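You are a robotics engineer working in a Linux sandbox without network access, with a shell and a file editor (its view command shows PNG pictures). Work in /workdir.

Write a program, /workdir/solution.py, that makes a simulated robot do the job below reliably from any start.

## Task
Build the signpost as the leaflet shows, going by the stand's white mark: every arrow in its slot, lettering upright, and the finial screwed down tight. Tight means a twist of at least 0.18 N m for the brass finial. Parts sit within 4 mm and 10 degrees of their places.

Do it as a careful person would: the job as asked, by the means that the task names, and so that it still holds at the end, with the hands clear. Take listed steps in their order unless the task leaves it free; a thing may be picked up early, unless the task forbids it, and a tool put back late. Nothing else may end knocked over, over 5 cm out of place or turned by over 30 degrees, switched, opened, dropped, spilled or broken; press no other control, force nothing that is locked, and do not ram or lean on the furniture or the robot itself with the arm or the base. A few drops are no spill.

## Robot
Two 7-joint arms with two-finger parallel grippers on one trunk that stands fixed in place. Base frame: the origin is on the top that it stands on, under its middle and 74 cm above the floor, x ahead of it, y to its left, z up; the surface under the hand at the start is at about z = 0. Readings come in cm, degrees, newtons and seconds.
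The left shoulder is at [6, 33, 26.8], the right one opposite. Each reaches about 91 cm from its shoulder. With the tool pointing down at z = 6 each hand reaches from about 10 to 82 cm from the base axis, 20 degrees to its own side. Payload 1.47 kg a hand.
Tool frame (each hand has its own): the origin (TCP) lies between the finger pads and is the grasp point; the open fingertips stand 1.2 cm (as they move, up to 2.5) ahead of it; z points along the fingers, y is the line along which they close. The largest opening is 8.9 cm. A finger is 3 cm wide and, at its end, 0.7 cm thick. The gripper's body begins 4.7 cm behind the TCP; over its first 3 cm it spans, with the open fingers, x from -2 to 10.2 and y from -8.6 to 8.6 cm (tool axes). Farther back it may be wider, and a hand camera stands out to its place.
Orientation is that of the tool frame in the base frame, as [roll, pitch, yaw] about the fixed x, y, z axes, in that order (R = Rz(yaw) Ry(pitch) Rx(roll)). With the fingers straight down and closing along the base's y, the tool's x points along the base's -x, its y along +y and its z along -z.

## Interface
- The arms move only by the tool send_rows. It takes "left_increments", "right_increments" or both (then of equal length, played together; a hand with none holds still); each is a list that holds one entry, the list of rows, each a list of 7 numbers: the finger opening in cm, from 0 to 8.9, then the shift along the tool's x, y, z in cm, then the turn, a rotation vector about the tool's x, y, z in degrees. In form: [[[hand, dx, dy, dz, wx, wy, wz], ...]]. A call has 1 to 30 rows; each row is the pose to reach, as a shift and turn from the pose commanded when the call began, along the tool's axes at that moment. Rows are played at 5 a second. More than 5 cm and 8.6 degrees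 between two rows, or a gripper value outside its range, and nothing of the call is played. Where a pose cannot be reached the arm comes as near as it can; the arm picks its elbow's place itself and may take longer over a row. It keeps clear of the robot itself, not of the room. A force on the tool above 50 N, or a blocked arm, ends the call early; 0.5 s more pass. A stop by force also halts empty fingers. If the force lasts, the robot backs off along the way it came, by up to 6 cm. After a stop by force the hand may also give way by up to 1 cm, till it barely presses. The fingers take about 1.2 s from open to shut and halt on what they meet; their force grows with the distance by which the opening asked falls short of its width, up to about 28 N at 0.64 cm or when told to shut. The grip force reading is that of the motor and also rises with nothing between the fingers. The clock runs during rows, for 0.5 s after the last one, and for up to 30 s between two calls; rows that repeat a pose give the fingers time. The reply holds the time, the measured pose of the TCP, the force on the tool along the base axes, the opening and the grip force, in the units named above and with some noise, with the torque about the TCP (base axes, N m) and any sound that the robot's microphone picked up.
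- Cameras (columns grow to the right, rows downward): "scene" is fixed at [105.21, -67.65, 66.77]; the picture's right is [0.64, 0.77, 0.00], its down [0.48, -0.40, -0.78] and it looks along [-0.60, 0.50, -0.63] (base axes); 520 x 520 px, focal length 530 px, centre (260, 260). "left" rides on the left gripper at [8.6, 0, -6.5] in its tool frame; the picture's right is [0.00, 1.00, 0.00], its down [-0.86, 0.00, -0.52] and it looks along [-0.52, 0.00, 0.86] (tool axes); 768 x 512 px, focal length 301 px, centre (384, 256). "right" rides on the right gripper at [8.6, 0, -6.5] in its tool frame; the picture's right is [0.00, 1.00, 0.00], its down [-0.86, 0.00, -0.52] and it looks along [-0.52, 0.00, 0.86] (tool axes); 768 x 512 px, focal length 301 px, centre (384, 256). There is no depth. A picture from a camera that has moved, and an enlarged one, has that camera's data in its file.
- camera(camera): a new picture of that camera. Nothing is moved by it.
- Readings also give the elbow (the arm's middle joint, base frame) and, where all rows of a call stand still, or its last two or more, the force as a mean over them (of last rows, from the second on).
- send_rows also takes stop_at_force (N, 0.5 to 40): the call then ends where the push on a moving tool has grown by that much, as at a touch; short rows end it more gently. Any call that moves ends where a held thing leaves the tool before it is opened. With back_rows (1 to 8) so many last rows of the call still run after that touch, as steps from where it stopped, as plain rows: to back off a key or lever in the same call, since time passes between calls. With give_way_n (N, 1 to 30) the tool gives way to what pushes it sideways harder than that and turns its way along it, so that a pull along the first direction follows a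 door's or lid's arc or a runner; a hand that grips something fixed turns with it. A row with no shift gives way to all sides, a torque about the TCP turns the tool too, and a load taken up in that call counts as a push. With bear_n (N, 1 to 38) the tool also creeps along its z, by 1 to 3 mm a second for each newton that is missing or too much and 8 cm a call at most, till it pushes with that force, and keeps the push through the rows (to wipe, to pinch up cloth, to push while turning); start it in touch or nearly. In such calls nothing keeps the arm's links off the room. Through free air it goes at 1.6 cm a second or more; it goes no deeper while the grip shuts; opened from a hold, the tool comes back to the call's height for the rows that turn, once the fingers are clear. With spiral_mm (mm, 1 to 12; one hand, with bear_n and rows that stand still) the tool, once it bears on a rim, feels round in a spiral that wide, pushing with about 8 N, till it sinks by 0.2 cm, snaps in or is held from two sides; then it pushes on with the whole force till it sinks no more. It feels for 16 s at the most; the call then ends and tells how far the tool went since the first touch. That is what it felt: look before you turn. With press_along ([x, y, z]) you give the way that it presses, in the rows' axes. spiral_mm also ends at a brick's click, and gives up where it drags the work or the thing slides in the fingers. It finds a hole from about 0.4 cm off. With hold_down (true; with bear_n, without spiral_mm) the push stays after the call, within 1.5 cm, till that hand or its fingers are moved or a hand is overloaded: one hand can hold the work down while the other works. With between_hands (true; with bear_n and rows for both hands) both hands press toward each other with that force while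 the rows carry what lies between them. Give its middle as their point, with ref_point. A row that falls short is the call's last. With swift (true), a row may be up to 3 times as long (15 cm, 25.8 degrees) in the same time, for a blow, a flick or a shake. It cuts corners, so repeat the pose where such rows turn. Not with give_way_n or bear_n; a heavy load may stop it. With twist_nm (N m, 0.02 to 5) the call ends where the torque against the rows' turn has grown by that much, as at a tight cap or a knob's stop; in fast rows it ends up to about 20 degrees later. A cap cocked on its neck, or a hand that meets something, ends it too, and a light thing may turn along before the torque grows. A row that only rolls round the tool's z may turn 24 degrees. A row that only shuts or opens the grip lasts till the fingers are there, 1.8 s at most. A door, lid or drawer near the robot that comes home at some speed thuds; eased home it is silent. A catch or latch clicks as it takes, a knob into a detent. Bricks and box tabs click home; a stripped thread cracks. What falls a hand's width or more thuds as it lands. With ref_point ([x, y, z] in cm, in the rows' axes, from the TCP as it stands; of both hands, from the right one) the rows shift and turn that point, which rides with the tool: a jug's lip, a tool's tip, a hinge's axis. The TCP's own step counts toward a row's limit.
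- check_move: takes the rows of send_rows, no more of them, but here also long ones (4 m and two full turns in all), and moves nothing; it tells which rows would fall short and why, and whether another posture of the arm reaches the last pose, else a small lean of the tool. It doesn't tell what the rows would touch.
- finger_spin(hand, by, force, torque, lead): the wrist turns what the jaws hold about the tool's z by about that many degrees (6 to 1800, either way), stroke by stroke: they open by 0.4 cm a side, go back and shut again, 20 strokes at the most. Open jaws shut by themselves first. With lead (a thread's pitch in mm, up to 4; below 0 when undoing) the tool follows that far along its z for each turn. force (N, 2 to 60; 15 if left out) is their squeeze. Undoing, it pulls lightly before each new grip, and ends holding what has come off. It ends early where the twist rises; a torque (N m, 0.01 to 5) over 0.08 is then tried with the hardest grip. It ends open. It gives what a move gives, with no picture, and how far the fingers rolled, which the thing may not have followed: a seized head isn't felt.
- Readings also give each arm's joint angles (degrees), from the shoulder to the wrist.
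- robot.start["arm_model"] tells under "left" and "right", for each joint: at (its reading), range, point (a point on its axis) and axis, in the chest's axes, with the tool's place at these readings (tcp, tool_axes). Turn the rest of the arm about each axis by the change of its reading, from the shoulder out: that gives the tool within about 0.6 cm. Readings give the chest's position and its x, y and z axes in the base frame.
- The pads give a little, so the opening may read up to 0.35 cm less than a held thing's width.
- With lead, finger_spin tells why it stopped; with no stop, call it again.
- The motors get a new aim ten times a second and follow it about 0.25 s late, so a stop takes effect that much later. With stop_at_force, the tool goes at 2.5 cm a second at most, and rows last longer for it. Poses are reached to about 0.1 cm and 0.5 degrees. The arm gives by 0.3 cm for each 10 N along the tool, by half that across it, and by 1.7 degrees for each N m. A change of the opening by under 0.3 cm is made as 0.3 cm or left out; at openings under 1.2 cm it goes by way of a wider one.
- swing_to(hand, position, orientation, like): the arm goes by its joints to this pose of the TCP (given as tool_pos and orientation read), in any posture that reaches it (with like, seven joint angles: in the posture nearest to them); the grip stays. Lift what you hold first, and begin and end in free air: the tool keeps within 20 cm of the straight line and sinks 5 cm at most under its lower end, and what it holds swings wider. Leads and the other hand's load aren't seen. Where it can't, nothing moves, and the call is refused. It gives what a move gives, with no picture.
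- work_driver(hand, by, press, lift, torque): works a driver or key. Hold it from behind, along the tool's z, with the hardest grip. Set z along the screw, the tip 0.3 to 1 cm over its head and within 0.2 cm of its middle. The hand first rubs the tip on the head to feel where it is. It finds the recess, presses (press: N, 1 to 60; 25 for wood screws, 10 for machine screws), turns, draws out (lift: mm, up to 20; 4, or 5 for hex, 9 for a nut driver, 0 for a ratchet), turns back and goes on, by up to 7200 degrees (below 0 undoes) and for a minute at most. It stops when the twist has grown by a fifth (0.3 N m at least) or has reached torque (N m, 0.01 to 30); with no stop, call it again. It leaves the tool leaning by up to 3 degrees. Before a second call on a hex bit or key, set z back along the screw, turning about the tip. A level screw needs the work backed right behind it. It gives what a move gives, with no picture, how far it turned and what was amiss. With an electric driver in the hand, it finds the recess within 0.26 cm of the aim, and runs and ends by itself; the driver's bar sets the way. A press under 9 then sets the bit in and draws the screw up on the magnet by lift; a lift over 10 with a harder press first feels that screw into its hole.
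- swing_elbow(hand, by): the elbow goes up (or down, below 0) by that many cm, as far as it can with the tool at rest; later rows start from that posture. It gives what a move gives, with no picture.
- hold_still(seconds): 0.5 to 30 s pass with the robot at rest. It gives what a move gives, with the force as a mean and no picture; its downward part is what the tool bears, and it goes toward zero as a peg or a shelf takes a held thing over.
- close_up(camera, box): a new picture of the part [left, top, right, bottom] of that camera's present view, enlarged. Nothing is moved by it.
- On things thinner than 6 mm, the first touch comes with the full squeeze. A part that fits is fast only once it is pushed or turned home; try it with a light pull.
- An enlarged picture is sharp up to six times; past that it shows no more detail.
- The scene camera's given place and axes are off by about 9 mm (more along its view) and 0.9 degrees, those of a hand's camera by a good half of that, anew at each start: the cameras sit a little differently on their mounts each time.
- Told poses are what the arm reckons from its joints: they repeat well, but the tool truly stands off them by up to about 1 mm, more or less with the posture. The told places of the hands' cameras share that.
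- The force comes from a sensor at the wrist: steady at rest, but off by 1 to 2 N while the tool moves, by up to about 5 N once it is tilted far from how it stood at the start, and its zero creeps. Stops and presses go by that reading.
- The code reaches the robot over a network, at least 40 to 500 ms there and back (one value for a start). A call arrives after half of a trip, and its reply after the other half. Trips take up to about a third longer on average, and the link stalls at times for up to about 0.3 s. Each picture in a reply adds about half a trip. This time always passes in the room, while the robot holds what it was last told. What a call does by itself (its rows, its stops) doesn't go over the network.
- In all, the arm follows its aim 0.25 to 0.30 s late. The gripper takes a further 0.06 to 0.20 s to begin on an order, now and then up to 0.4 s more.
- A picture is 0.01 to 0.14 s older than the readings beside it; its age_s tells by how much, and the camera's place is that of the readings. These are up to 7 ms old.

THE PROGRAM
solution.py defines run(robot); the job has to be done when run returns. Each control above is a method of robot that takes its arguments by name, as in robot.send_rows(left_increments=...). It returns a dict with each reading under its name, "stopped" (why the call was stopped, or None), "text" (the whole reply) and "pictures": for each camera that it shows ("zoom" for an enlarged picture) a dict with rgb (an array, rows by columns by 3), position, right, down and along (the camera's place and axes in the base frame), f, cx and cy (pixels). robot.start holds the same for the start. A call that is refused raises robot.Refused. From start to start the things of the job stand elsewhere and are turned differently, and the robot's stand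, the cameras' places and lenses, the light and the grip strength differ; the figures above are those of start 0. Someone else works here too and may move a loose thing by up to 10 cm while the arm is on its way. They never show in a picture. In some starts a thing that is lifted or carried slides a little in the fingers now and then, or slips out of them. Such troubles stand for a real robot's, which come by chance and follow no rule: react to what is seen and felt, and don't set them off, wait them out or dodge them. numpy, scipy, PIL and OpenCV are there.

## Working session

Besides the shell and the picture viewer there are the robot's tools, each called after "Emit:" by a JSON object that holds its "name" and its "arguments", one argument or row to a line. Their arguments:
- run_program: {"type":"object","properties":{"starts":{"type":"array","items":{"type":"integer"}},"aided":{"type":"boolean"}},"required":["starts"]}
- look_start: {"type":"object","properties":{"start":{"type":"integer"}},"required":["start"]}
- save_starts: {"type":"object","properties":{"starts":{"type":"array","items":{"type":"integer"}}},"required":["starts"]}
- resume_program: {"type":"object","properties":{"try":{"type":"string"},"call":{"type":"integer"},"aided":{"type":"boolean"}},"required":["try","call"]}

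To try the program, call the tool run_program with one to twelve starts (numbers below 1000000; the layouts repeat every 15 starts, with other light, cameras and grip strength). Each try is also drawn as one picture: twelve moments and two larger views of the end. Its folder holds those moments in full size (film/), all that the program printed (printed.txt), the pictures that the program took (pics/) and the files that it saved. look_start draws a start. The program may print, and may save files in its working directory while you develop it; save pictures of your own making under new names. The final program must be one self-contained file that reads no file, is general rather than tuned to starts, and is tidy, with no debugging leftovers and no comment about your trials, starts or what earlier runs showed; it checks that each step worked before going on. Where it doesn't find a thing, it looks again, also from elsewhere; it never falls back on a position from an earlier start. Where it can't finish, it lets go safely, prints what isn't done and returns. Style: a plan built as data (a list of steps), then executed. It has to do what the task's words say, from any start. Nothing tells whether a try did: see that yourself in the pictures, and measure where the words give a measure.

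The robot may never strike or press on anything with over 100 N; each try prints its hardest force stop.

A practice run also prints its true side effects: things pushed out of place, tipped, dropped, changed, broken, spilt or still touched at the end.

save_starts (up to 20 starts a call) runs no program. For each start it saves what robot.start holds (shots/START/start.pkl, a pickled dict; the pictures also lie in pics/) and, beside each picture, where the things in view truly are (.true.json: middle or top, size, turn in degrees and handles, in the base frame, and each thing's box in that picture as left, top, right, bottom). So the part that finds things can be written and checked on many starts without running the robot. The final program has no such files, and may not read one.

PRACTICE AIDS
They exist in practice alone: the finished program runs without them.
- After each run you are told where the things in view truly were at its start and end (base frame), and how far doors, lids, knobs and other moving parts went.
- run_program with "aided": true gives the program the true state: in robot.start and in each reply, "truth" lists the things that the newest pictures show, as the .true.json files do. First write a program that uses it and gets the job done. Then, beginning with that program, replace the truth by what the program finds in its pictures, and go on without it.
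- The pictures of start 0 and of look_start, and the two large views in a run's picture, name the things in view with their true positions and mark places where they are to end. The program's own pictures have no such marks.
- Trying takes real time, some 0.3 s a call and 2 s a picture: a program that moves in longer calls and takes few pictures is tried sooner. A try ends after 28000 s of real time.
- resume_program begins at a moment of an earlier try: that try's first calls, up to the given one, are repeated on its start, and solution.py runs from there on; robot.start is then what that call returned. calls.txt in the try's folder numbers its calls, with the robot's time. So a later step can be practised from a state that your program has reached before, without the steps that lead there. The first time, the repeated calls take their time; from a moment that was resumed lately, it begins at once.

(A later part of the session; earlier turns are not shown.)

```bash
cd /workdir && cat dev/src/70_worker.py dev/src/65_plan.py dev/src/00_head.py
```

```text
# ---------------------------------------------------------------- getting about and looking

PARKING = {"left": shift(0, 78, 42) @ downward(60), "right": shift(32, -53, 45) @ downward(0)}
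# Where the camera stands to look the table over, and where it looks; and how both shift for a second look.
SURVEY = [((26, 20, 48), (23, 9, 0)), ((46, 1, 50), (41.5, -9.5, 0)), ((65, -22.5, 46), (62, -31, 0)),
          ((56.5, -45, 50), (61.5, -32, 0)), ((38, -26, 52), (43, -13, 0)), ((18, -3, 50), (21, 7, 0))]
SURVEY_SHIFTS = [(0, 0, 0), (7, -7, -3), (-2, 7, 6)]
LEAFLET_VIEW = np.array([(60, -31, 46), (40, -54, 13)])
# How the camera stands to the stand while its mount is measured: its way, its tilt, and how far aside it aims.
STAND_VIEWS = [(100, 14, 0), (10, -12, 17), (10, 30, 0), (10, 14, -19), (-80, 14, 0), (-160, 22, 0)]


class Worker:
    """Moves the arms about above the table and keeps the scene up to date."""

    def __init__(self, robot):
        readings = dict(robot.start)
        self.right, self.left = self.arms = [Arm(robot, name, readings) for name in ("right", "left")]
        for arm, other in itertools.permutations(self.arms):
            arm.neighbour = other.bulk(next(other.postures(PARKING[other.name])))
        self.fixed = Camera(robot, "scene", readings)
        self.scene = Scene()
        self.mishaps = (Trouble, robot.Refused)

    def travel(self, arm, pose, joints):
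        """Swings the arm between high poses, by neutral postures where the way is not free; tells if it got there."""
        tall, hand = self.scene.tall(arm.load), np.r_[skin(hand_boxes(round(arm.opening)), 2.5), arm.outline()]
        floor = 22 if self.scene.all("leaflet") else SAFE

        def clearance(posture):
            points = apply(arm.forward(posture)[0], hand)
            return min(points[:, 2].min() - floor, distances(points, tall).min() - 3, arm.leeway(posture, tall))

        def leeway(start, end):
            count = int(np.abs(end - start).max() / 7) + 3
            return min(map(clearance, np.linspace(start, end, count)[1:-1])) - tightest

        tightest = min(0, clearance(arm.joints), max(clearance(joints), -2))
        roll = (arm.joints[6] + joints[6]) / 2
        neutral = [np.array([angle, -10, 0, 92, 0, 102, roll]) for angle in (20, 45, -5, 62, -30)]
        ways, refusals = [], 0
        for vias in itertools.chain([()], zip(neutral), itertools.permutations(neutral[1:], 2)):
            stops = [arm.joints, *vias, joints]
            ways.append((min(map(leeway, stops, stops[1:])), vias))
            if ways[-1][0] > -0.3:
                if arm.swing_by(vias, pose, joints):
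                    return True
                refusals += 1
                if refusals == 2:
                    return False
        room, vias = max(ways, key=lambda way: way[0] - 0.3 * len(way[1]))
        return room + tightest > -3 and arm.swing_by(vias, pose, joints)

    def park(self, arm):
        pose = PARKING[arm.name]
        if apart(arm.aim, pose)[0] > 1 and not self.travel(arm, pose, next(arm.postures(pose))):
            raise Trouble(f"the {arm.name} arm finds no way to its parking place")

    def ready(self, arm):
        """Gets the other arm out of the way, and this one's camera measured."""
        self.park(self.left if arm is self.right else self.right)
        if arm.mount is None and self.scene.stand:
            middle = self.scene.stand.at + 10 * UP
            views = [self.look(arm, middle + 38 * (turn(z=yaw) @ turn(y=tilt))[:3, 2], middle, 36, yaw, aside)
                     for yaw, tilt, aside in np.add(STAND_VIEWS, [heading(middle - arm.pivots[1]), 0, 0])]
            others = self.scene.blinds(shift(*middle), self.scene.stand)
            pose = calibrate(arm, views, self.scene.stand.pose, others)
            if pose is None:
                raise Astray("the views of the stand don't agree")
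            self.scene.put_stand(pose)
            if self.fixed.mount is None:
                calibrate_fixed(self.fixed, pose, others + arm.bulk(arm.joints))

    def aim_camera(self, arm, eye, target, yaw):
        """Brings the camera to the eye, looking at the target, with the hand high; tells whether it could."""
        tall = self.scene.tall(arm.load)
        for twist in (0, 30, -30, 60, -60, 100, -100, 140, -140, 180):
            pose = facing(eye, target, yaw + twist)
            hand = apply(pose, arm.outline())
            pose = shift(z=max(SAFE - hand[:, 2].min(), 0)) @ pose
            if distances(hand, TRUNK).min() > 6 and slant(pose) > 135 and arm.strain(pose) < np.inf:
                for joints in arm.postures(pose):
                    if arm.leeway(joints, tall) > 1:
                        return self.travel(arm, pose, joints)
        return False

    def look(self, arm, eye, target, width, yaw, aside=0.0):
        """A view of the target from the eye, or from as near to it as the arm gets; the camera may aim aside."""
        inward = unit((arm.pivots[1] - eye) * [1, 1, 0])
        if any(self.aim_camera(arm, eye + pull * inward, target + aside * level(yaw + 90), yaw)
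               for pull in (0, 5, 10, 16, 23, -8)):
            return arm.picture(target, width)
        raise Trouble(f"the {arm.name} camera can't be brought to look at {target.round()}")

    def close_views(self, thing, earlier):
        """Two new slanting views of a part from different sides, the first one on its lettering if it has any."""
        arm, views, blinds = self.right, [], self.scene.blinds(thing.pose, thing)
        surface = apply(thing.pose, thing.shape.points)
        eyes = [thing.at + 39 * UP + reach * level(way) for way in range(0, 360, 30) for reach in (14, 26, 40)]

        def merit(eye):
            way = unit(eye - thing.at)
            worth = -4 * hidden(surface, eye, blinds).mean() - norm((eye - arm.aim[:3, 3])[:2]) / 150
            worth -= sum(norm(eye - view.pose[:3, 3]) < 8 for view in earlier)
            if views:
                return worth + min(norm(way - unit(views[0].pose[:3, 3] - thing.at)), 0.7)
            return worth + 2 * min(abs(way @ thing.pose[:3, 1]), 0.65) * (thing.kind == "arrow") + 0.5 * way[2]

        for _ in range(2):
            if any(self.aim_camera(arm, eye, thing.at, heading(eye - thing.at))
                   for eye in sorted(eyes, key=merit, reverse=True)):
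                views.append(arm.picture(thing.at, 30))
        return views

    def examine(self, views):
        """Looks closely at the parts that are in doubt, and forgets those that prove to be none."""
        scene, close = self.scene, []
        scene.name_arrows(views)
        for thing in sorted(scene.all(*PARTS), key=lambda thing: thing.at[1] - thing.at[0]):
            for attempt in range(3):
                if attempt and not thing.sure:
                    close += self.close_views(thing, close)
                showing = [view for view in close if view.sees(apply(thing.pose, thing.shape.hull)).all()]
                if not thing.sure and len(showing) > 1:
                    scene.settle(thing, showing)
            if not thing.sure:
                scene.things.remove(thing)
                scene.mirages.append(thing)

    def find_stand(self, views):
        scene = self.scene
        found = scene.confirm(scene.stand, views) if scene.stand else None
        if found and found.score > 0.6:
            return scene.put_stand(found.pose)
        rough = next(EdgeSpace(views, 0.45).peaks("stand", LYING["stand"][0], False, 1), None)
        if rough is None:
            raise Astray("the stand is not to be seen")
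        scene.things += [] if scene.stand else [Thing("stand", rough)]
        scene.put_stand(rough)
        if self.right.mount is not None:
            scene.put_stand(scene.confirm(scene.stand, views, 1.0).pose)

    def survey(self):
        """Looks the table over, and again from elsewhere, till every thing is found."""
        arm, scene = self.right, self.scene
        self.park(self.left)
        if not arm.load:
            arm.set_grip(WIDE)
        for offset in np.array(SURVEY_SHIFTS):
            views = [self.look(arm, eye + offset, target + offset * [1, 1, 0], 78, 45) for eye, target in SURVEY]
            self.find_stand(views)
            facing_leaflet = self.look(arm, *LEAFLET_VIEW, 72, 45)
            self.ready(arm)
            for thing in scene.loose("leaflet", "board", *PARTS):
                if thing not in (self.left.load, arm.load):
                    found = scene.confirm(thing, [facing_leaflet, *views])
                    thing.pose = found.pose
                    if found.score < 0.55:
                        scene.things.remove(thing)
            if not scene.all("leaflet"):
                scene.things.append(Thing("leaflet", find_leaflet([facing_leaflet, *views], LEAFLET_VIEW[1]).pose))
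            scene.mirages = []
            for _ in range(3):
                mirages = len(scene.mirages)
                scene.discover(views)
                self.examine(views)
                if len(scene.mirages) == mirages:
                    break
            if not any(map(scene.lacking, COUNTS)):
                return
# ---------------------------------------------------------------- the plan

@dataclass
class Step:
    """A part and its place: the height of its middle and, for an arrow, its way from the mark (anticlockwise)."""
    kind: str
    height: float
    colour: str = ""
    way: float = 0.0

    def __str__(self):
        return f"{self.name} at {self.height:.1f} cm"

    @property
    def name(self):
        return f"{self.colour} {self.kind}".strip()

    @property
    def seat(self):
        """The part's pose in the stand's frame."""
        return turn(z=self.way) @ shift(ARROW_OUT * (self.kind == "arrow"), 0, self.height)

    @property
    def lead(self):
        """The point of the part that goes in first, in its own frame."""
        return np.array([-4.5 * (self.kind == "arrow"), 0, lowest(self.kind, turn())])

    @property
    def entry(self):
        """How far above its seat the part enters its slot or meets what goes through it."""
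        if self.kind == "arrow":
            return BLOCK_HEIGHT / 2 - SLOT_FLOOR
        return (STUD_TOP if self.kind in ("roof", "finial") else POST_TOP) - self.height - self.lead[2]

    @property
    def block_height(self):
        """For an arrow, the height of its block's middle."""
        return self.height + self.lead[2] - SLOT_FLOOR

    def gap(self, pose, seat):
        """How far the leading point of a part at that pose has still to go down to its seat."""
        return apply(pose, self.lead)[2] - apply(seat, self.lead)[2]


# The leaflet's tiers from the bottom up: each is a block with these arrows.
TIERS = [{"yellow": 0, "blue": -90, "red": 90}, {"orange": -90, "green": 180},
         {"white": 0, "purple": 90}, {"pink": -90, "black": 90}]


def make_plan():
    plan, top = [Step("collar", FOOT_TOP + COLLAR_HEIGHT / 2)], FOOT_TOP + COLLAR_HEIGHT
    for arrows in TIERS:
        middle, top = top + BLOCK_HEIGHT / 2, top + BLOCK_HEIGHT
        plan += [Step("block", middle)]
        plan += [Step("arrow", middle + SLOT_FLOOR + 1.3, colour, way) for colour, way in arrows.items()]
    return plan + [Step("roof", top + 0.7), Step("finial", top + 1.4 + 1.65)]
"""Builds the garden signpost as its leaflet shows."""
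import itertools
import time
from dataclasses import dataclass, replace
from functools import lru_cache

import cv2
import numpy as np
from scipy.linalg import block_diag
from scipy.optimize import linear_sum_assignment
from scipy.spatial.transform import Rotation
```

```bash
cd /workdir && cat dev/src/20_arm.py
```

```text
# ---------------------------------------------------------------- the arms

WIDE = 8.9
SETTLE = 0.3                                # seconds for the arm to come to rest before a picture
CAMERA_AT = np.array([8.6, 0.0, -6.5])
SIGHT_LEAN = 14.0                           # from the tool's z to the middle of what the fingers leave in view
BEHIND = np.array([-0.707, -0.707, 0.0])    # the way from the robot to the wall at its back
BACK_ROOM = 30.0                            # how far that way a joint or a hand may go


class Trouble(Exception):
    """A step went wrong; it may be tried again."""
    weight = 3


class Astray(Trouble):
    """A thing is not where it was last seen."""


class Replan(Trouble):
    """The way that was planned won't do."""
    weight = 1


class Stuck(Trouble):
    """A part needs a new grasp to get into its place."""


@lru_cache(maxsize=None)
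def hand_boxes(opening):
    """The gripper's shape in the tool's frame; the first ten boxes are the fingers, their ends first."""
    tip, gap = finger_tip(opening), opening / 2
    knuckle = 5.4 + 0.34 * opening
    ends, links = [], []
    for side in (-1, 1):
        ends += [box((-1.55, 1.55), (side * gap, side * (gap + 0.7)), (tip - 4.0, tip)),
                 box((-0.9, 0.9), (side * gap, side * (gap + 1.4)), (tip - 4.0, tip - 0.85))]
        links += [box((-1.6, 1.6), (side * gap, side * (gap + 1.9)), (tip - 5.4, tip - 3.6)),
                  box((-1.6, 1.6), (side * min(gap, 3.0), side * (gap + 3.6)), (-5.5, tip - 5.2)),
                  box((-0.9, 0.9), (side * 4.0, side * knuckle), (-8.0, tip - 6.0))]
    body = [box((-2.5, 2.5), (-5.0, 5.0), (-8.0, -4.7)),
            box((-3.7, 3.7), (-5.0, 5.0), (-15.0, -8.0)),
            box((-4.2, 4.2), (-5.2, 5.2), (-24.0, -15.0)),
            box((-5.6, -3.0), (-1.7, 1.7), (-11.9, -8.2)),
            box((3.0, 8.0), (-1.0, 1.0), (-12.5, -8.5)),
            box((7.2, 10.8), (-2.2, 2.2), (-9.8, -6.6))]
    return ends + links + body


def finger_tip(opening):
    """How far the fingertips stand ahead of the TCP."""
    return float(np.interp(opening, [0, 1.2, 3, 5, 7, 8.9], [2.45, 2.47, 2.42, 2.2, 1.8, 1.2]))


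def facing(eye, target, yaw):
    """The tool's pose in which its camera looks from the eye at the target and stands out toward yaw."""
    along = unit(target - eye)
    right = unit(np.cross(along, level(yaw)))
    pose = shift(*eye)
    pose[:3, :3] = np.c_[np.cross(right, along), right, along]
    return pose @ turn(y=SIGHT_LEAN) @ shift(*-CAMERA_AT)


class Camera:
    """One of the robot's cameras."""

    def __init__(self, robot, name, readings):
        self.robot, self.name = robot, name
        self.lens = View(readings["pictures"][name], self)
        self.mount = None                       # how the camera sits off its told place, once that is measured

    def zoom(self, target, width):
        """A view that spans the width about a point, which is given in the same frame as the lens."""
        lens = self.lens
        pixel, depth = lens.project(target)
        size = np.clip(width * lens.f / depth / lens.size[0], 1 / 6, 1) * lens.size
        corner = np.clip(pixel - size / 2, 0, lens.size - size)
        reply = self.robot.close_up(camera=self.name, box=np.r_[corner, corner + size].round().tolist())
        return View(reply["pictures"]["zoom"], self)


class Arm(Camera):
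    """One arm with the camera on its hand: its readings, its kinematics and its moves."""

    def __init__(self, robot, name, readings):
        super().__init__(robot, name, readings)
        self.readings = readings
        model = readings["arm_model"][name]
        chest = shift(*readings["chest position"])
        chest[:3, :3] = np.transpose(readings["chest axes"])
        self.zero = np.array(model["at"])
        self.limits = np.array(model["range"])
        self.pivots = apply(chest, model["point"])
        self.axes = np.array(model["axis"]) @ chest[:3, :3].T
        self.axes /= norm(self.axes, axis=1, keepdims=True)
        tool = shift(*model["tcp"])
        tool[:3, :3] = np.transpose(model["tool_axes"])
        self.tool = chest @ tool
        self.pose = self.told_pose()            # where the tool is,
        self.aim = self.pose                    # and where it was last sent
        self.grip = WIDE
        self.route = None                       # the way by which the hand last went down
        self.load = None                        # the thing in the fingers,
        self.hold, self.span = None, 0.0        # its pose in the tool's frame, and its width between them
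        self.taken = None                       # that pose, and its covariance, when the thing was taken
        self.lens.told = inv(self.pose) @ self.lens.told
        self.neighbour = []                     # the room that the other arm takes while it is parked

    def reading(self, name):
        return np.array(self.readings[f"{self.name}_{name}"], float)

    def told_pose(self):
        pose = shift(*self.reading("tool_pos"))
        pose[:3, :3] = Rotation.from_euler("xyz", self.reading("orientation"), degrees=True).as_matrix()
        return pose

    @property
    def joints(self):
        return self.reading("joint angles")

    @property
    def opening(self):
        return float(self.reading("opening"))

    def forward(self, joints):
        """The tool's pose, and a point and the direction of each joint's axis."""
        link, pivots, axes = np.eye(4), [], []
        for pivot, axis, angle in zip(self.pivots, self.axes, np.radians(joints - self.zero)):
            pivots.append(link[:3, :3] @ pivot + link[:3, 3])
            axes.append(link[:3, :3] @ axis)
            step = np.eye(4)
            step[:3, :3] = cv2.Rodrigues(axis * angle)[0]
            step[:3, 3] = pivot - step[:3, :3] @ pivot
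            link = link @ step
        return link @ self.tool, np.array(pivots), np.array(axes)

    def solve(self, pose, joints):
        """Joint angles near these that reach the pose with the elbow up and off the wall."""
        low, high = self.limits[:, 0] + 9.0, self.limits[:, 1] - 9.0
        low[:6], high[:5] = (-105, -75, -80, 27, -115, 14), (105, 100, 80, 170, 115)
        joints = np.clip(joints, low, high)
        for count in range(40):
            tool, pivots, axes = self.forward(joints)
            twist = cv2.Rodrigues(pose[:3, :3] @ tool[:3, :3].T)[0].ravel()
            miss = np.r_[pose[:3, 3] - tool[:3, 3], 20 * twist]
            slopes = np.radians(np.r_[np.cross(axes, tool[:3, 3] - pivots).T, 20 * axes.T])
            back = pivots[3] @ BEHIND - BACK_ROOM
            backing = np.radians(np.cross(axes, pivots[3] - pivots) @ BEHIND) * (np.arange(7) < 3)
            beyond = joints - np.clip(joints, low, high)
            rows = np.r_[slopes, [backing * 0.2 * (back > 0)], np.diag(0.3 * (beyond != 0)),
                         [np.eye(7)[2] * 0.003], np.eye(7) * 0.012]
            wants = np.r_[miss, -0.2 * max(back, 0), -0.3 * beyond, -0.003 * joints[2], np.zeros(7)]
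            step = np.linalg.solve(rows.T @ rows, rows.T @ wants)
            joints = joints + step * min(1.0, 25 / (np.abs(step).max() + 1e-9))
            if np.abs(step).max() < 0.1 or (count > 15 and norm(miss) > 3):
                break
        return joints if norm(miss) < 0.15 and back < 1.0 and np.abs(beyond).max() < 1.5 else None

    def postures(self, pose):
        """Yields the usual postures that reach a pose, the least twisted wrist first."""
        way = pose[:3, 3] - 20 * pose[:3, 2] - self.pivots[0]
        seed = np.array([heading(way) * self.axes[0, 2], 0.0, 0.0, 100.0, 0.0, 80.0, 0.0])
        tool, _, axes = self.forward(seed)
        roll = (heading(pose[:3, 1]) - heading(tool[:3, 1])) * np.sign(axes[6, 2])
        roll = (roll + 180) % 360 - 180
        for seed[6] in [roll] + [roll - 360 * np.sign(roll)] * int(abs(roll) > 110):
            joints = self.solve(pose, seed)
            if joints is not None:
                yield joints

    def links(self, joints):
        """The ends of the arm's links from the shoulder to the wrist."""
        pivots = self.forward(joints)[1]
        return [(pivots[a], pivots[b]) for a, b in ((1, 3), (3, 5), (5, 6))]

    def bulk(self, joints, opening=WIDE):
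        """The room that the arm takes, as boxes."""
        boxes = moved(self.forward(joints)[0], hand_boxes(opening))
        for start, end in [(self.pivots[0] * [1, 1, 0], self.pivots[0]), *self.links(joints)]:
            pose = shift(*start) @ turn(z=heading(end - start)) @ turn(y=np.degrees(np.arccos(unit(end - start)[2])))
            boxes += moved(pose, [box((-5.5, 5.5), (-5.5, 5.5), (-3, norm(end - start) + 4))])
        return boxes

    def leeway(self, joints, room):
        """By how much the arm keeps off the wall, the robot and the other arm, and its links off the boxes."""
        bones = np.concatenate([np.linspace(*ends, 7) for ends in self.links(joints)])
        hand = apply(self.forward(joints)[0], corners(hand_boxes(3.0)[10:]))
        return min(distances(bones, room).min() - 7.5, distances(bones, self.neighbour).min() - 9.0,
                   distances(hand, self.neighbour).min() - 5.0,
                   3 * (BACK_ROOM + 1.5 - (np.r_[bones, hand] @ BEHIND).max()))

    def follow(self, poses, joints, room):
        """The posture at the last of the poses, if the arm can go through them clear of the boxes; else None."""
        for pose in poses:
            joints = self.solve(pose, joints)
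            if joints is None or self.leeway(joints, room) < 0:
                return None
        return joints

    def strain(self, tools):
        """What it costs that the arm is folded or stretched at each of many poses; endless if out of reach."""
        wrist = apply(inv(self.tool), self.pivots[5])
        length = norm(self.pivots[3] - self.pivots[1]) + norm(self.pivots[5] - self.pivots[3]) + norm(wrist[:2])
        stretch = norm(tools[..., :3, 3] + wrist[2] * tools[..., :3, 2] - self.pivots[1], axis=-1) / length
        return np.where(stretch < 1, ((stretch - 0.66) / 0.3) ** 2, np.inf)

    @property
    def reluctance(self):
        """What it costs to use this arm."""
        return 1.5 * (self.name == "left") + 2.0 * (self.mount is None)

    @property
    def load_pose(self):
        return self.pose @ self.hold

    @property
    def down(self):
        """The way down in the tool's axes."""
        return (-self.aim[2, :3]).tolist()

    @property
    def grips_load(self):
        return abs(self.opening - self.span) < 0.35

    def outline(self):
        """The corners of the hand and its load, in the tool's frame."""
        load = moved(self.hold, self.load.shape.bulk) if self.load else []
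        return corners(hand_boxes(round(self.opening, 1)) + load)

    def note(self, reply):
        self.readings.update({key: value for key, value in reply.items() if key != "pictures"})
        self.pose = self.told_pose()
        return reply

    def rows_to(self, poses, stride=3.5):
        """Rows that lead through the poses in straight lines, each with the pose that it reaches."""
        path, last = [], self.aim
        for pose in poses:
            step = to_step(inv(last) @ pose)
            count = int(max(1, np.ceil(norm(step[:3]) / stride), np.ceil(norm(step[3:]) / 7)))
            path += [last @ from_step(step * k / count) for k in range(1, count + 1)]
            last = pose
        return path

    def rows(self, path):
        rows = [[float(self.grip), *map(float, to_step(inv(self.aim) @ pose))] for pose in path]
        return {f"{self.name}_increments": [rows]}

    def move(self, *poses, stride=3.5, **options):
        """Goes through the poses; returns why it was stopped, or None."""
        path = self.rows_to(poses, stride)
        for first in range(0, len(path), 30):
            piece, before = path[first:first + 30], self.aim
            reply = self.note(self.robot.send_rows(**self.rows(piece), **options))
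            self.aim = piece[-1]
            distance, angle = apart(self.aim, self.pose)
            if reply["stopped"]:
                self.aim = self.pose
                return reply["stopped"]
            if "out of reach" in reply["text"] and (distance > 0.5 or angle > 3):
                self.aim = self.pose
                return "out of reach"
            if apart(before, self.aim)[0] > 2.0 and (distance > 0.1 or angle > 0.4):
                self.aim = self.aim @ from_step(0.7 * to_step(inv(self.aim) @ self.pose))
        return None

    def go(self, *poses, **options):
        """A move through free air."""
        stopped = self.move(*poses, **options)
        if stopped:
            raise (Replan if stopped == "out of reach" else Trouble)(f"the {self.name} arm was stopped: {stopped}")

    def swing_to(self, pose, joints):
        angles = Rotation.from_matrix(pose[:3, :3]).as_euler("xyz", degrees=True)
        reply = self.note(self.robot.swing_to(hand=self.name, position=pose[:3, 3].tolist(),
                                              orientation=angles.tolist(), like=joints.tolist()))
        self.aim = self.pose if reply["stopped"] else pose
        return reply["stopped"]

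    def swing(self, pose, joints, splits=2):
        """Goes to a pose by the joints, in parts if need be; tells whether the robot found a way."""
        start, stopped = (self.pose, self.joints), None
        try:
            stopped = self.swing_to(pose, joints)
            if stopped and (self.grips_load or not self.load):
                self.swing_to(*start)
        except self.robot.Refused:
            half = (self.joints + joints) / 2
            if not stopped:
                return (splits > 0 and self.swing(self.forward(half)[0], half, splits - 1)
                        and self.swing(pose, joints, splits - 1))
        if stopped:
            raise Trouble(f"the {self.name} arm was stopped: {stopped}")
        return True

    def swing_by(self, vias, pose, joints):
        return all(self.swing(self.forward(via)[0], via) for via in vias) and self.swing(pose, joints)

    def picture(self, target, width):
        """A view that spans the width about a point."""
        time.sleep(SETTLE)
        view = self.zoom(apply(inv(self.pose), target), width)
        self.pose = view.told @ inv(self.lens.told)
        view.blinds = moved(self.pose, hand_boxes(round(self.opening, 1))[:10]) + self.neighbour
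        view.load = moved(self.pose @ self.hold, self.load.shape.bulk) if self.load else []
        return view

        self.grip = min(max(opening, 0.0), WIDE)
        self.note(self.robot.send_rows(**self.rows([self.aim] * 3)))

    def can_go(self, *poses):
        reply = self.robot.check_move(**self.rows(self.rows_to(poses)))
        return f"{self.name} hand would fall short" not in reply["text"]

    def spin(self, angle, torque):
        """Screws down what is between the fingers, and keeps them low; returns why that was stopped, or None."""
        height = self.pose[2, 3]
        reply = self.note(self.robot.finger_spin(hand=self.name, by=angle, force=20, torque=torque, lead=10 * PITCH))
        self.aim, self.grip = self.pose, self.opening
        if self.pose[2, 3] > height + 0.1:
            self.move(shift(z=height - self.pose[2, 3]) @ self.aim)
        return reply["stopped"]

    def feel_down(self, force, radius):
        """Bears down, and feels round in a spiral where the load meets a rim."""
        self.note(self.robot.send_rows(**self.rows([self.aim] * 2), bear_n=force, spiral_mm=radius,
                                       press_along=self.down))
        self.aim = self.pose
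```

```bash
cd /workdir && cat dev/src/60_planner.py
```

```text
# ---------------------------------------------------------------- choosing grasps and ways

SAFE = 28.5                     # above this height the hand is clear of everything on the table
SPARE = 0.9                     # how much wider than a thing the fingers open
PAD_HALF, PAD_LENGTH = 1.5, 3.6
LEAST_BITE = 0.35               # how much of a thing's height the pads must cover
PUSHES = (2.8, 1.6, 5, 8, 14)   # how far a thing may be pushed, the best first
WOUND_BACK = 105                # how far the wrist is turned back before it starts the finial on its thread


def slanting_grip(angle):
    """The zone and the attitudes for fingers that close on a lying finial's ball and rim, at an angle to its axis."""
    frame = turn(x=90 - angle)
    (_, near, ball), (_, far, rim) = apply(inv(frame), [(0, 0, BALL_AT), (0, -1.1, -1.65)])
    zone = box((-0.5, 0.5), (far, near + BALL_RADIUS), (min(ball, rim) - 0.4, max(ball, rim) + 0.4))
    return moved(frame, [zone])[0], [turn(z=yaw - heading((lying @ frame)[:3, 1])) @ lying
                                     for lying in (turn(y=ON_SIDE), turn(y=-ON_SIDE)) for yaw in (90, -90)]


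# How each kind is grasped: the least area to cover, what that costs, the zone that the pads may press on,
# and the attitudes in which the fingers come down on it and close along y.
GRIP_ZONES = [
    ("arrow", 0.8, 0, box((-3.7, 3.4), (-0.6, 0.6), (-1.3, 1.3)),
     [turn(z=yaw) @ turn(x=roll) for yaw in (0, 180) for roll in (0, 90, 180, 270)]),
    ("block", 2.5, 0, box((-2.5, 2.5), (-2.5, 2.5), (-1.7, 1.7)), [turn(), turn(y=180)]),
    ("collar", 2.0, 0, box((-1.5, 1.5), (-1.5, 1.5), (-2.0, 2.0)), [turn()]),
    ("roof", 0.75, 0, box((-0.8, 0.8), (-2.9, 2.9), (-0.7, 0.2)), [turn(), turn(y=180)]),
    ("finial", 0.93, 0, box((-0.5, 0.5), (-1.32, 1.32), (-0.13, 0.87)), [turn(), turn(y=ON_SIDE), turn(y=-ON_SIDE)]),
    ("finial", 0.93, 0, box((-0.5, 0.5), (-0.5, 0.5), (-1.65, 1.69)), [turn(x=90), turn(x=-90)]),
    ("finial", 1.05, 12, *slanting_grip(20)),
    ("finial", 1.15, 12, *slanting_grip(40)),
    ("finial", 1.8, 12, *slanting_grip(60)),
]
# The turns that leave each kind as it is.
SYMMETRIES = {
    "arrow": [turn()],
    "block": [turn(z=yaw) for yaw in range(0, 360, 90)],
    "collar": [turn(z=yaw) @ turn(x=roll) for yaw in range(0, 360, 90) for roll in (0, 180)],
    "roof": [turn(z=yaw) for yaw in range(0, 360, 15)],
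    "finial": [turn(z=yaw) for yaw in range(0, 360, 15)],
}
# How each kind may be set down for a new grasp: its attitude, the turns to try, and what that costs.
STAGINGS = {
    "arrow": [(turn(), range(0, 360, 30), 4), (turn(y=-90), range(0, 360, 30), 6),
              *((turn(x=roll), range(0, 360, 60), 4) for roll in (90, -90, 180))],
    "block": [(turn(), (0, 30, 60), 4), (turn(y=90), range(0, 360, 45), 4), (turn(y=180), (0, 45), 4)],
    "collar": [(turn(), (0, 30, 60), 4), (turn(y=90), range(0, 180, 45), 4)],
    "roof": [(turn(), (0,), 4), (turn(y=90), range(0, 360, 45), 8), (turn(y=180), (0,), 4)],
    "finial": [(turn(), (0,), 4), (turn(y=ON_SIDE), range(0, 360, 45), 6)],
}


@dataclass
class Grasps:
    """Ways to hold a thing: the tool's poses in its frame, its width there, and how poor each hold is."""
    tools: np.ndarray
    widths: np.ndarray
    costs: np.ndarray


@lru_cache(maxsize=None)
def grasps(kind):
    found, surface = [], skin(SHAPES[kind].bulk, 1.0)
    for least, price, zone, rest in [(*entry[1:4], resting(kind, attitude))
                                     for entry in GRIP_ZONES if entry[0] == kind for attitude in entry[4]]:
        middle, half = rest @ zone[0], zone[1]
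        across = np.argmax(np.abs(middle[1, :3]))
        width = round(2 * half[across], 2)
        lines = [[0.0] if axis == across else np.arange(0.05 - h, h, 0.1) for axis, h in enumerate(half)]
        face = apply(middle, np.stack(np.meshgrid(*lines), -1).reshape(-1, 3))
        tip, stride = finger_tip(width), 0.3 + 0.13 * half[0]
        work = apply(rest, [-4.5 * (kind == "arrow"), 0, 0])
        for lean, gap, along in itertools.product(np.arange(-75, 53, 7.5), (0.2, 0.35, 0.9, 1.6), range(-5, 6)):
            height = gap + PAD_HALF * abs(np.sin(np.radians(lean)))
            tool = shift(along * stride, 0, height) @ downward(0, lean) @ shift(z=-tip)
            x, _, z = apply(inv(tool), face).T
            patch = face[(np.abs(x) < PAD_HALF) & (z < tip) & (z > tip - PAD_LENGTH)]
            if 0.01 * len(patch) < least or np.ptp(patch[:, 2]) < LEAST_BITE:
                continue
            if distances(apply(inv(tool) @ rest, surface), hand_boxes(width + SPARE)[4:]).min() > 0.3:
                spread, lever = np.sqrt(patch.var(0).sum()), abs(patch[:, 0].mean() - work[0])
                found.append((inv(rest) @ tool, width, price + 1.5 / spread + 0.25 * lever))
    tools, widths, costs = map(np.array, zip(*found))
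    return Grasps(tools, widths, costs - costs.min())


def pushes(thing, way):
    """Ways to push a thing that way: from behind it, astride it, or reaching over it; poses in the base frame."""
    frame = shift(*thing.at[:2], thing.low) @ turn(z=way)
    hull = apply(inv(frame) @ thing.pose, thing.shape.hull)
    (back, _, _), (front, flank, top) = hull.min(0), hull.max(0)
    stances = [(0.0, back - 2.2)] + [(round(front - back, 1), (front + back) / 2)] * int(front - back < 6)
    found = []
    for (width, middle), share, side, lean, aside in itertools.product(
            stances, (0.25, 0.55, 0.78), (-90, 90), (0, 12, -12, 25, -30, 45, 60), (0, -0.8, 0.8, -1.6, 1.6)):
        corner = shift(np.clip(lean / 20, -PAD_HALF, PAD_HALF), 0, finger_tip(width + SPARE))
        tool = frame @ shift(middle, aside, share * top) @ downward(side, lean) @ inv(corner)
        if abs(aside) < flank + 0.35:
            found.append((tool, width, 3 * share + abs(lean) / 12 + 2 * abs(aside) + (width == 0)))
    for share, lean in itertools.product((0.3, 0.55), (20, 32, 45)):
        width, overhang = 2.0 * (flank > 4), (1 - share) * top * np.tan(np.radians(lean))
        corner = shift(-PAD_HALF, 0, finger_tip(width + SPARE))
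        tool = frame @ shift(back - 0.65 - overhang, 0, share * top) @ downward(180, -lean) @ inv(corner)
        found.append((tool, width, 6 + 3 * share + lean / 12))
    return Grasps(*map(np.array, zip(*found)))


class Relief:
    """The height of everything on the table, widened by each of some margins."""

    CELL, CORNER, SIZE = 0.15, np.array([-45.0, -100.0]), np.array([1050, 1200])
    MARGINS = (0.15, 0.3, 0.6, 1.2)

    def __init__(self, boxes):
        self.heights = np.zeros(self.SIZE, np.float32)
        for part in boxes:
            ends = self.cells(corners([part]))
            rows, columns = (slice(low, high + 1) for low, high in zip(ends.min(0), ends.max(0)))
            enter, leave = crossing(self.spots(np.mgrid[rows, columns], 200), -UP, *part)
            self.heights[rows, columns] = np.maximum(self.heights[rows, columns], (enter < leave) * (200 - enter))
        self.layers = [self.widened(self.heights, margin) + margin for margin in self.MARGINS]

    def cells(self, points):
        return np.clip(((points[..., :2] - self.CORNER) / self.CELL).astype(int), 0, self.SIZE - 1)

    def spots(self, cells, height):
        x, y = (self.CORNER[axis] + (cells[axis] + 0.5) * self.CELL for axis in (0, 1))
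        return np.stack([x, y, 0 * x + height], -1)

    def over(self, points):
        """The heights of what is above or below the points."""
        return self.heights[tuple(self.cells(points).T)]

    def widened(self, heights, margin):
        size = 2 * round(margin / self.CELL) + 1
        return cv2.dilate(heights, cv2.getStructuringElement(cv2.MORPH_ELLIPSE, (size, size)))

    def margins(self, poses, points):
        """For each of the poses, how many of the margins the points keep."""
        points = points @ np.swapaxes(poses[:, :3, :3], 1, 2) + poses[:, None, :3, 3]
        cells = self.cells(points) @ [self.SIZE[1], 1]
        return sum((points[..., 2] >= layer.ravel()[cells]).all(1) for layer in self.layers)

    def crowding(self, tools, width):
        """What it costs that the hand, open and shut, comes near to other things at each of its poses."""
        fingers, body = np.array([np.inf, 2.0, 0.1, 0, 0]), np.array([np.inf, np.inf, 3.0, 0.7, 0])
        wide, shut = hand_boxes(width + SPARE), hand_boxes(width)
        ends = np.r_[skin(wide[:4], 0.4), skin(shut[:4:2], 0.6)]
        costs = np.zeros(len(tools))
        for points, prices, share in ((corners(wide[:4]), fingers, 1e-3), (corners(wide[4:]), body, 1e-3),
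                                      (ends, fingers, 1), (skin(wide[4:], 1.1), body, 1)):
            live = np.flatnonzero(costs < np.inf)
            for batch in np.array_split(live, len(live) // 100 + 1):
                costs[batch] += share * prices[self.margins(tools[batch], points)]
        return costs


@dataclass
class Route:
    """A way between the free air and a pose of the tool: the high pose, its posture, and the poses below it."""
    high: np.ndarray
    joints: np.ndarray
    above: np.ndarray
    near: np.ndarray
    tool: np.ndarray


@dataclass
class Place:
    """Where a thing is or may be put, and what each grasp costs there: by arm, symmetry and grasp."""
    pose: np.ndarray
    tools: np.ndarray
    costs: np.ndarray
    price: float = 0.0

    def strike(self, arm, tool, blame=0.0):
        """Rules out the poses of an arm's tool that are like this one; the blame adds to the costs of those near."""
        aside = norm(self.tools[..., :3, 3] - tool[:3, 3], axis=-1)
        turned = np.abs(self.tools[..., :3, :3] - tool[:3, :3]).max((-1, -2))
        self.costs[arm] += blame * (aside < 6) * (1 + 2 * (turned < 0.4))
        self.costs[arm, (aside < 1.6) & (turned < 0.08)] = np.inf


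@dataclass
class Leg:
    """One move of a thing: the arm, its route, and the thing's width and pose in the fingers."""
    arm: Arm
    route: Route
    width: float
    hold: np.ndarray
    stage: np.ndarray           # where it is left; None if it goes to its seat
    pushed: bool = False
    spare: float = SPARE


class Planner:
    """Plans how the arms can take one thing somewhere, with everything else where it is."""

    def __init__(self, arms, scene, thing, barred):
        self.arms, self.scene, self.thing, self.barred = arms, scene, thing, barred
        self.room = scene.tall(thing)
        base = disc(9, 0, 3) + disc(7.5, 0, 34)
        self.bases = [part for arm in arms for part in moved(shift(*arm.pivots[0, :2]), base)]
        self.relief = Relief(scene.bulk(thing) + self.bases)
        self.routes, self.stages = {}, []

    def place(self, pose, holds, price=0.0, seat=False):
        kind = self.thing.kind
        tools = (pose @ np.array(SYMMETRIES[kind]))[:, None] @ holds.tools
        leans = np.degrees(np.arccos(np.clip(-tools[..., 2, 2], -1, 1)))
        costs = np.where((leans < 78) & (np.abs(tools[..., 2, 1]) < 0.6), (leans / 60) ** 2, np.inf)
        costs += 6 * np.abs(tools[..., 2, 1])
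        if seat and kind == "arrow":
            sight = tools[..., :3, :3] @ CAMERA_AT + tools[..., :3, 3] - apply(pose, [-4.5, 0, 0])
            costs += 2 * np.arccos(sight[..., 2] / norm(sight, axis=-1)) + np.where(holds.widths > 2, np.inf, 0)
            costs += 6 * (sight @ pose[:3, 0] < -1.2) * (pose[2, 3] < POST_TOP - BLOCK_HEIGHT)
        strains = np.array([arm.strain(tools) for arm in self.arms])
        if seat and kind == "finial":
            costs[(leans > 6) | (norm(tools[..., :2, 3] - pose[:2, 3], axis=-1) > 0.25)] = np.inf
            strains += [2 - 2 * tools[..., :3, 0] @ level(heading(pose[:3, 3] - arm.pivots[1]) + WOUND_BACK)
                        for arm in self.arms]
        for width in set(holds.widths):
            live = (costs + strains.min(0) < np.inf) & (holds.widths == width)
            costs[live] += self.relief.crowding(tools[live], width)
        return self.unbarred(Place(pose, tools, costs + strains, price))

    def unbarred(self, place):
        for arm, tool in self.barred:
            place.strike(self.arms.index(arm), tool, 0.5)
        return place

    def route(self, arm, tool, width, hold):
        """A way up from a pose of the tool with the thing in the fingers, or None."""
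        near = shift(*3.5 * unit(UP - tool[2, 1] * tool[:3, 1])) @ tool
        above = shift(z=5) @ near
        points = np.r_[skin(hand_boxes(width + SPARE), 1.1), apply(hold, skin(self.thing.shape.bulk, 1.0))]
        rise = max(SAFE - apply(above, points)[:, 2].min(), 0)
        inward = unit((arm.pivots[1] - tool[:3, 3]) * [1, 1, 0])
        for joints in arm.postures(tool):
            joints = arm.follow([tool, near, above], joints, self.room)
            for pull in (0, 8, 16, -8, 26) if joints is not None else ():
                path = np.array([shift(*share * (pull * inward + rise * UP)) @ above
                                 for share in np.linspace(0, 1, 21)[1:]])
                if pull and self.relief.margins(path, points).min() < 3:
                    continue
                upper = arm.follow(path[3::4], joints, self.room)
                if upper is not None:
                    return Route(path[-1], upper, above, near, tool)
        return None

    def confirm(self, place, holds, arm, grasp):
        """The route for the best way to use a grasp at a place; if there is none, poses like it are struck out."""
        tool = place.tools[np.argmin(place.costs[arm, :, grasp]), grasp]
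        key = arm, tool.round(2).tobytes()
        if key not in self.routes:
            self.routes[key] = self.route(self.arms[arm], tool, holds.widths[grasp], inv(holds.tools[grasp]))
        if self.routes[key] is None:
            place.strike(arm, tool)
        return self.routes[key]

    def chain(self, start, stages, goal, holds):
        """The cost and the first leg of the cheapest way from the start, by way of three stages at most."""
        places = [start, *stages, goal]
        prices = np.array([np.inf] + [stage.price for stage in stages] + [np.inf])
        effort = np.array([arm.reluctance for arm in self.arms])[:, None] + holds.costs
        ease = np.array([place.costs.min(1).ravel() for place in places])
        while True:
            carrying, onto, tables = ease[-1], np.full(ease.shape[1], len(places) - 1), []
            for _ in range(4 if stages else 1):
                totals = ease + carrying + effort.ravel()
                tables.append((totals.min(1), totals.argmin(1), onto))
                totals = ease + (tables[-1][0] + prices)[:, None]
                carrying, onto = totals.min(0), totals.argmin(0)
            depth = int(np.argmin([table[0][0] for table in tables]))
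            if tables[depth][0][0] == np.inf:
                return np.inf, None
            at, stops = 0, []
            for _, choices, onto in tables[depth::-1]:
                stops += [(at, choices[at]), (onto[choices[at]], choices[at])]
                at = stops[-1][0]
            routes = []
            for at, choice in stops:
                routes.append(self.confirm(places[at], holds, *divmod(choice, len(holds.costs))))
                if routes[-1] is None:
                    ease[at] = places[at].costs.min(1).ravel()
                    break
            else:
                arm, grasp = divmod(stops[0][1], len(holds.costs))
                stage = places[stops[1][0]].pose if depth else None
                hold = inv(routes[0].tool) @ start.pose
                return tables[depth][0][0], Leg(self.arms[arm], routes[0], holds.widths[grasp], hold, stage)

    def free_spots(self, count):
        """Level places between the boards, the stand and the leaflet, as far as can be from other things."""
        relief, ground = self.relief, self.scene.all("board", "stand", "leaflet")
        known = np.zeros(relief.SIZE, np.uint8)
        rim = relief.cells(np.concatenate([apply(thing.pose, thing.shape.hull) for thing in ground]))
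        cv2.fillConvexPoly(known, cv2.convexHull(np.int32(rim[:, ::-1])), 1)
        spots = relief.spots(np.indices(relief.SIZE), relief.heights)
        on_board = np.abs(relief.heights - BOARD_TOP) < 0.1
        flat = np.maximum(away(~on_board), away((relief.heights > 0.1) | (known == 0))) * relief.CELL > 5.2
        room = np.minimum(away(relief.heights > BOARD_TOP + 0.3), 0.6 * away(relief.heights > 8)) * relief.CELL
        stretch = np.abs(norm(spots[..., :2] - self.arms[0].pivots[1, :2], axis=-1) - 46)
        merit = np.where(flat, np.minimum(room, 12) - 0.2 * stretch, -np.inf)
        for _ in range(count):
            best = np.unravel_index(np.argmax(merit), merit.shape)
            if merit[best] > -np.inf:
                yield spots[best]
            merit[norm(spots - spots[best], axis=-1) < 14] = -np.inf

    def stagings(self):
        """The poses in which the thing may be set down, each with its price."""
        kind = self.thing.kind
        return [(shift(*spot) @ turn(z=yaw) @ resting(kind, attitude), price + 0.2 * rank)
                for rank, spot in enumerate(self.free_spots(2))
                for attitude, yaws, price in STAGINGS[kind] for yaw in yaws]

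    def carry_from(self, pose, goal, holds):
        """The cost and the first leg of the way from a pose with nothing over it; an arrow may be tipped a little."""
        kind = self.thing.kind
        if self.relief.over(apply(pose, 0.95 * skin(self.thing.shape.bulk, 0.5))).max() > FOOT_TOP + COLLAR_HEIGHT:
            return np.inf, None
        for angle in (0, 7, -7, 15, -15, 24, -24) if kind == "arrow" else (0,):
            tipped, wider = resting(kind, pose @ turn(x=angle), lowest(kind, pose)), 0.06 * max(abs(angle) - 12, 0)
            if tipped[2, 3] < pose[2, 3] + 0.22:
                start = self.place(tipped, replace(holds, widths=holds.widths + wider))
                cost, leg = self.chain(start, [], goal, holds)
                if cost > 9 and start.costs.min() < np.inf:
                    self.stages = self.stages or [self.place(stage, holds, price) for stage, price in self.stagings()]
                    cost, leg = self.chain(start, self.stages, goal, holds)
                if leg:
                    return cost, replace(leg, spare=SPARE + wider)
        return np.inf, None

    def can_slide(self, way, length):
        """Whether the thing can slide that way: over free and level ground, and not toward an edge of the table."""
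        thing, boards = self.thing, [part for board in self.scene.all("board") for part in board.bulk]
        steps = np.arange(1, length + 0.5, 0.5)[:, None] * level(way)
        body = (apply(thing.pose, 0.8 * skin(thing.shape.bulk, 1.0)) + steps[:, None]).reshape(-1, 3)
        ground, aside = corners(boards + self.bases), np.cross(UP, BEHIND)
        return (distances(body + 0.2 * UP, self.scene.bulk(thing)).min() > 0
                and (thing.low < BOARD_TOP / 2 or distances(body * [1, 1, 0] + UP, boards).max() < 0)
                and all((thing.at + steps[-1]) @ outward <= max((ground @ outward).max() + beyond, thing.at @ outward)
                        for outward, beyond in ((-BEHIND, -3), (aside, 4), (-aside, 4))))

    def push(self, way, length):
        """The cost and the leg that push the thing that way."""
        thing, relief, run = self.thing, self.relief, shift(*length * level(way))
        if not self.can_slide(way, length):
            return np.inf, None
        ways = pushes(thing, way)
        costs = np.array([ways.costs + 0.5 * abs(length - PUSHES[0]) + arm.reluctance for arm in self.arms])
        for tools in (ways.tools, run @ ways.tools):
            costs += [arm.strain(tools) for arm in self.arms]
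            for width in set(ways.widths):
                costs[:, ways.widths == width] += relief.crowding(tools[ways.widths == width], width)
        place = self.unbarred(Place(thing.pose, ways.tools, costs))
        while costs.min() < np.inf:
            index, choice = np.unravel_index(np.argmin(costs), costs.shape)
            arm, tool, width = self.arms[index], ways.tools[choice], ways.widths[choice]
            route = self.route(arm, tool, width, inv(tool) @ thing.pose)
            if route and arm.follow([route.above, tool, run @ tool], route.joints, self.room) is not None:
                return costs.min(), Leg(arm, route, width, inv(tool) @ thing.pose, run @ thing.pose, pushed=True)
            place.strike(index, tool)
        return np.inf, None

    def awkwardness(self, pose):
        """How badly a thing at that pose lies: near to tall things, or far from the arms."""
        reach = min(norm(pose[:2, 3] - arm.pivots[1, :2]) for arm in self.arms)
        return max(15 - distances(apply(pose, self.thing.shape.hull), self.room).mean(), 0) + max(reach - 60, 0)

    def next_leg(self, seat):
        """The first move on the thing's way to its seat, or None; what can't be grasped is pushed clear first."""
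        pose, holds = self.thing.pose, grasps(self.thing.kind)
        goal = self.place(seat, holds, seat=True)
        least, best = self.carry_from(pose, goal, holds)
        ways = heading(pose[:3, np.argmin(np.abs(pose[2, :3]))]) + np.arange(0, 360, 90)
        if self.thing.kind in ("finial", "roof"):
            ways = heading(BEHIND) + np.arange(0, 360, 22.5)
        for way, length in itertools.product(ways, PUSHES) if best is None else ():
            cost, leg = self.push(way, length)
            if leg:
                awkward = self.awkwardness(leg.stage)
                onward = [self.carry_from(shift(*slack * level(way)) @ leg.stage, goal, holds)[0] for slack in (0, -1)]
                helps = min(onward) < np.inf or awkward < self.awkwardness(pose) - 1
                cost += np.minimum(onward, 50 + 3 * awkward).mean() if helps else np.inf
            if cost < least:
                least, best = cost, leg
        self.cost = least
        return best

    def way_down(self, arm, poses):
        """The route that takes the thing in the arm's fingers to the best of the poses, or None."""
        holds = Grasps(inv(arm.hold)[None], np.array([arm.span]), np.zeros(1))
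        places, index = [self.place(pose, holds) for pose in poses], self.arms.index(arm)
        while True:
            place = min(places, key=lambda place: place.costs[index].min())
            if place.costs[index].min() == np.inf:
                return None
            route = self.confirm(place, holds, index, 0)
            if route:
                return route
```

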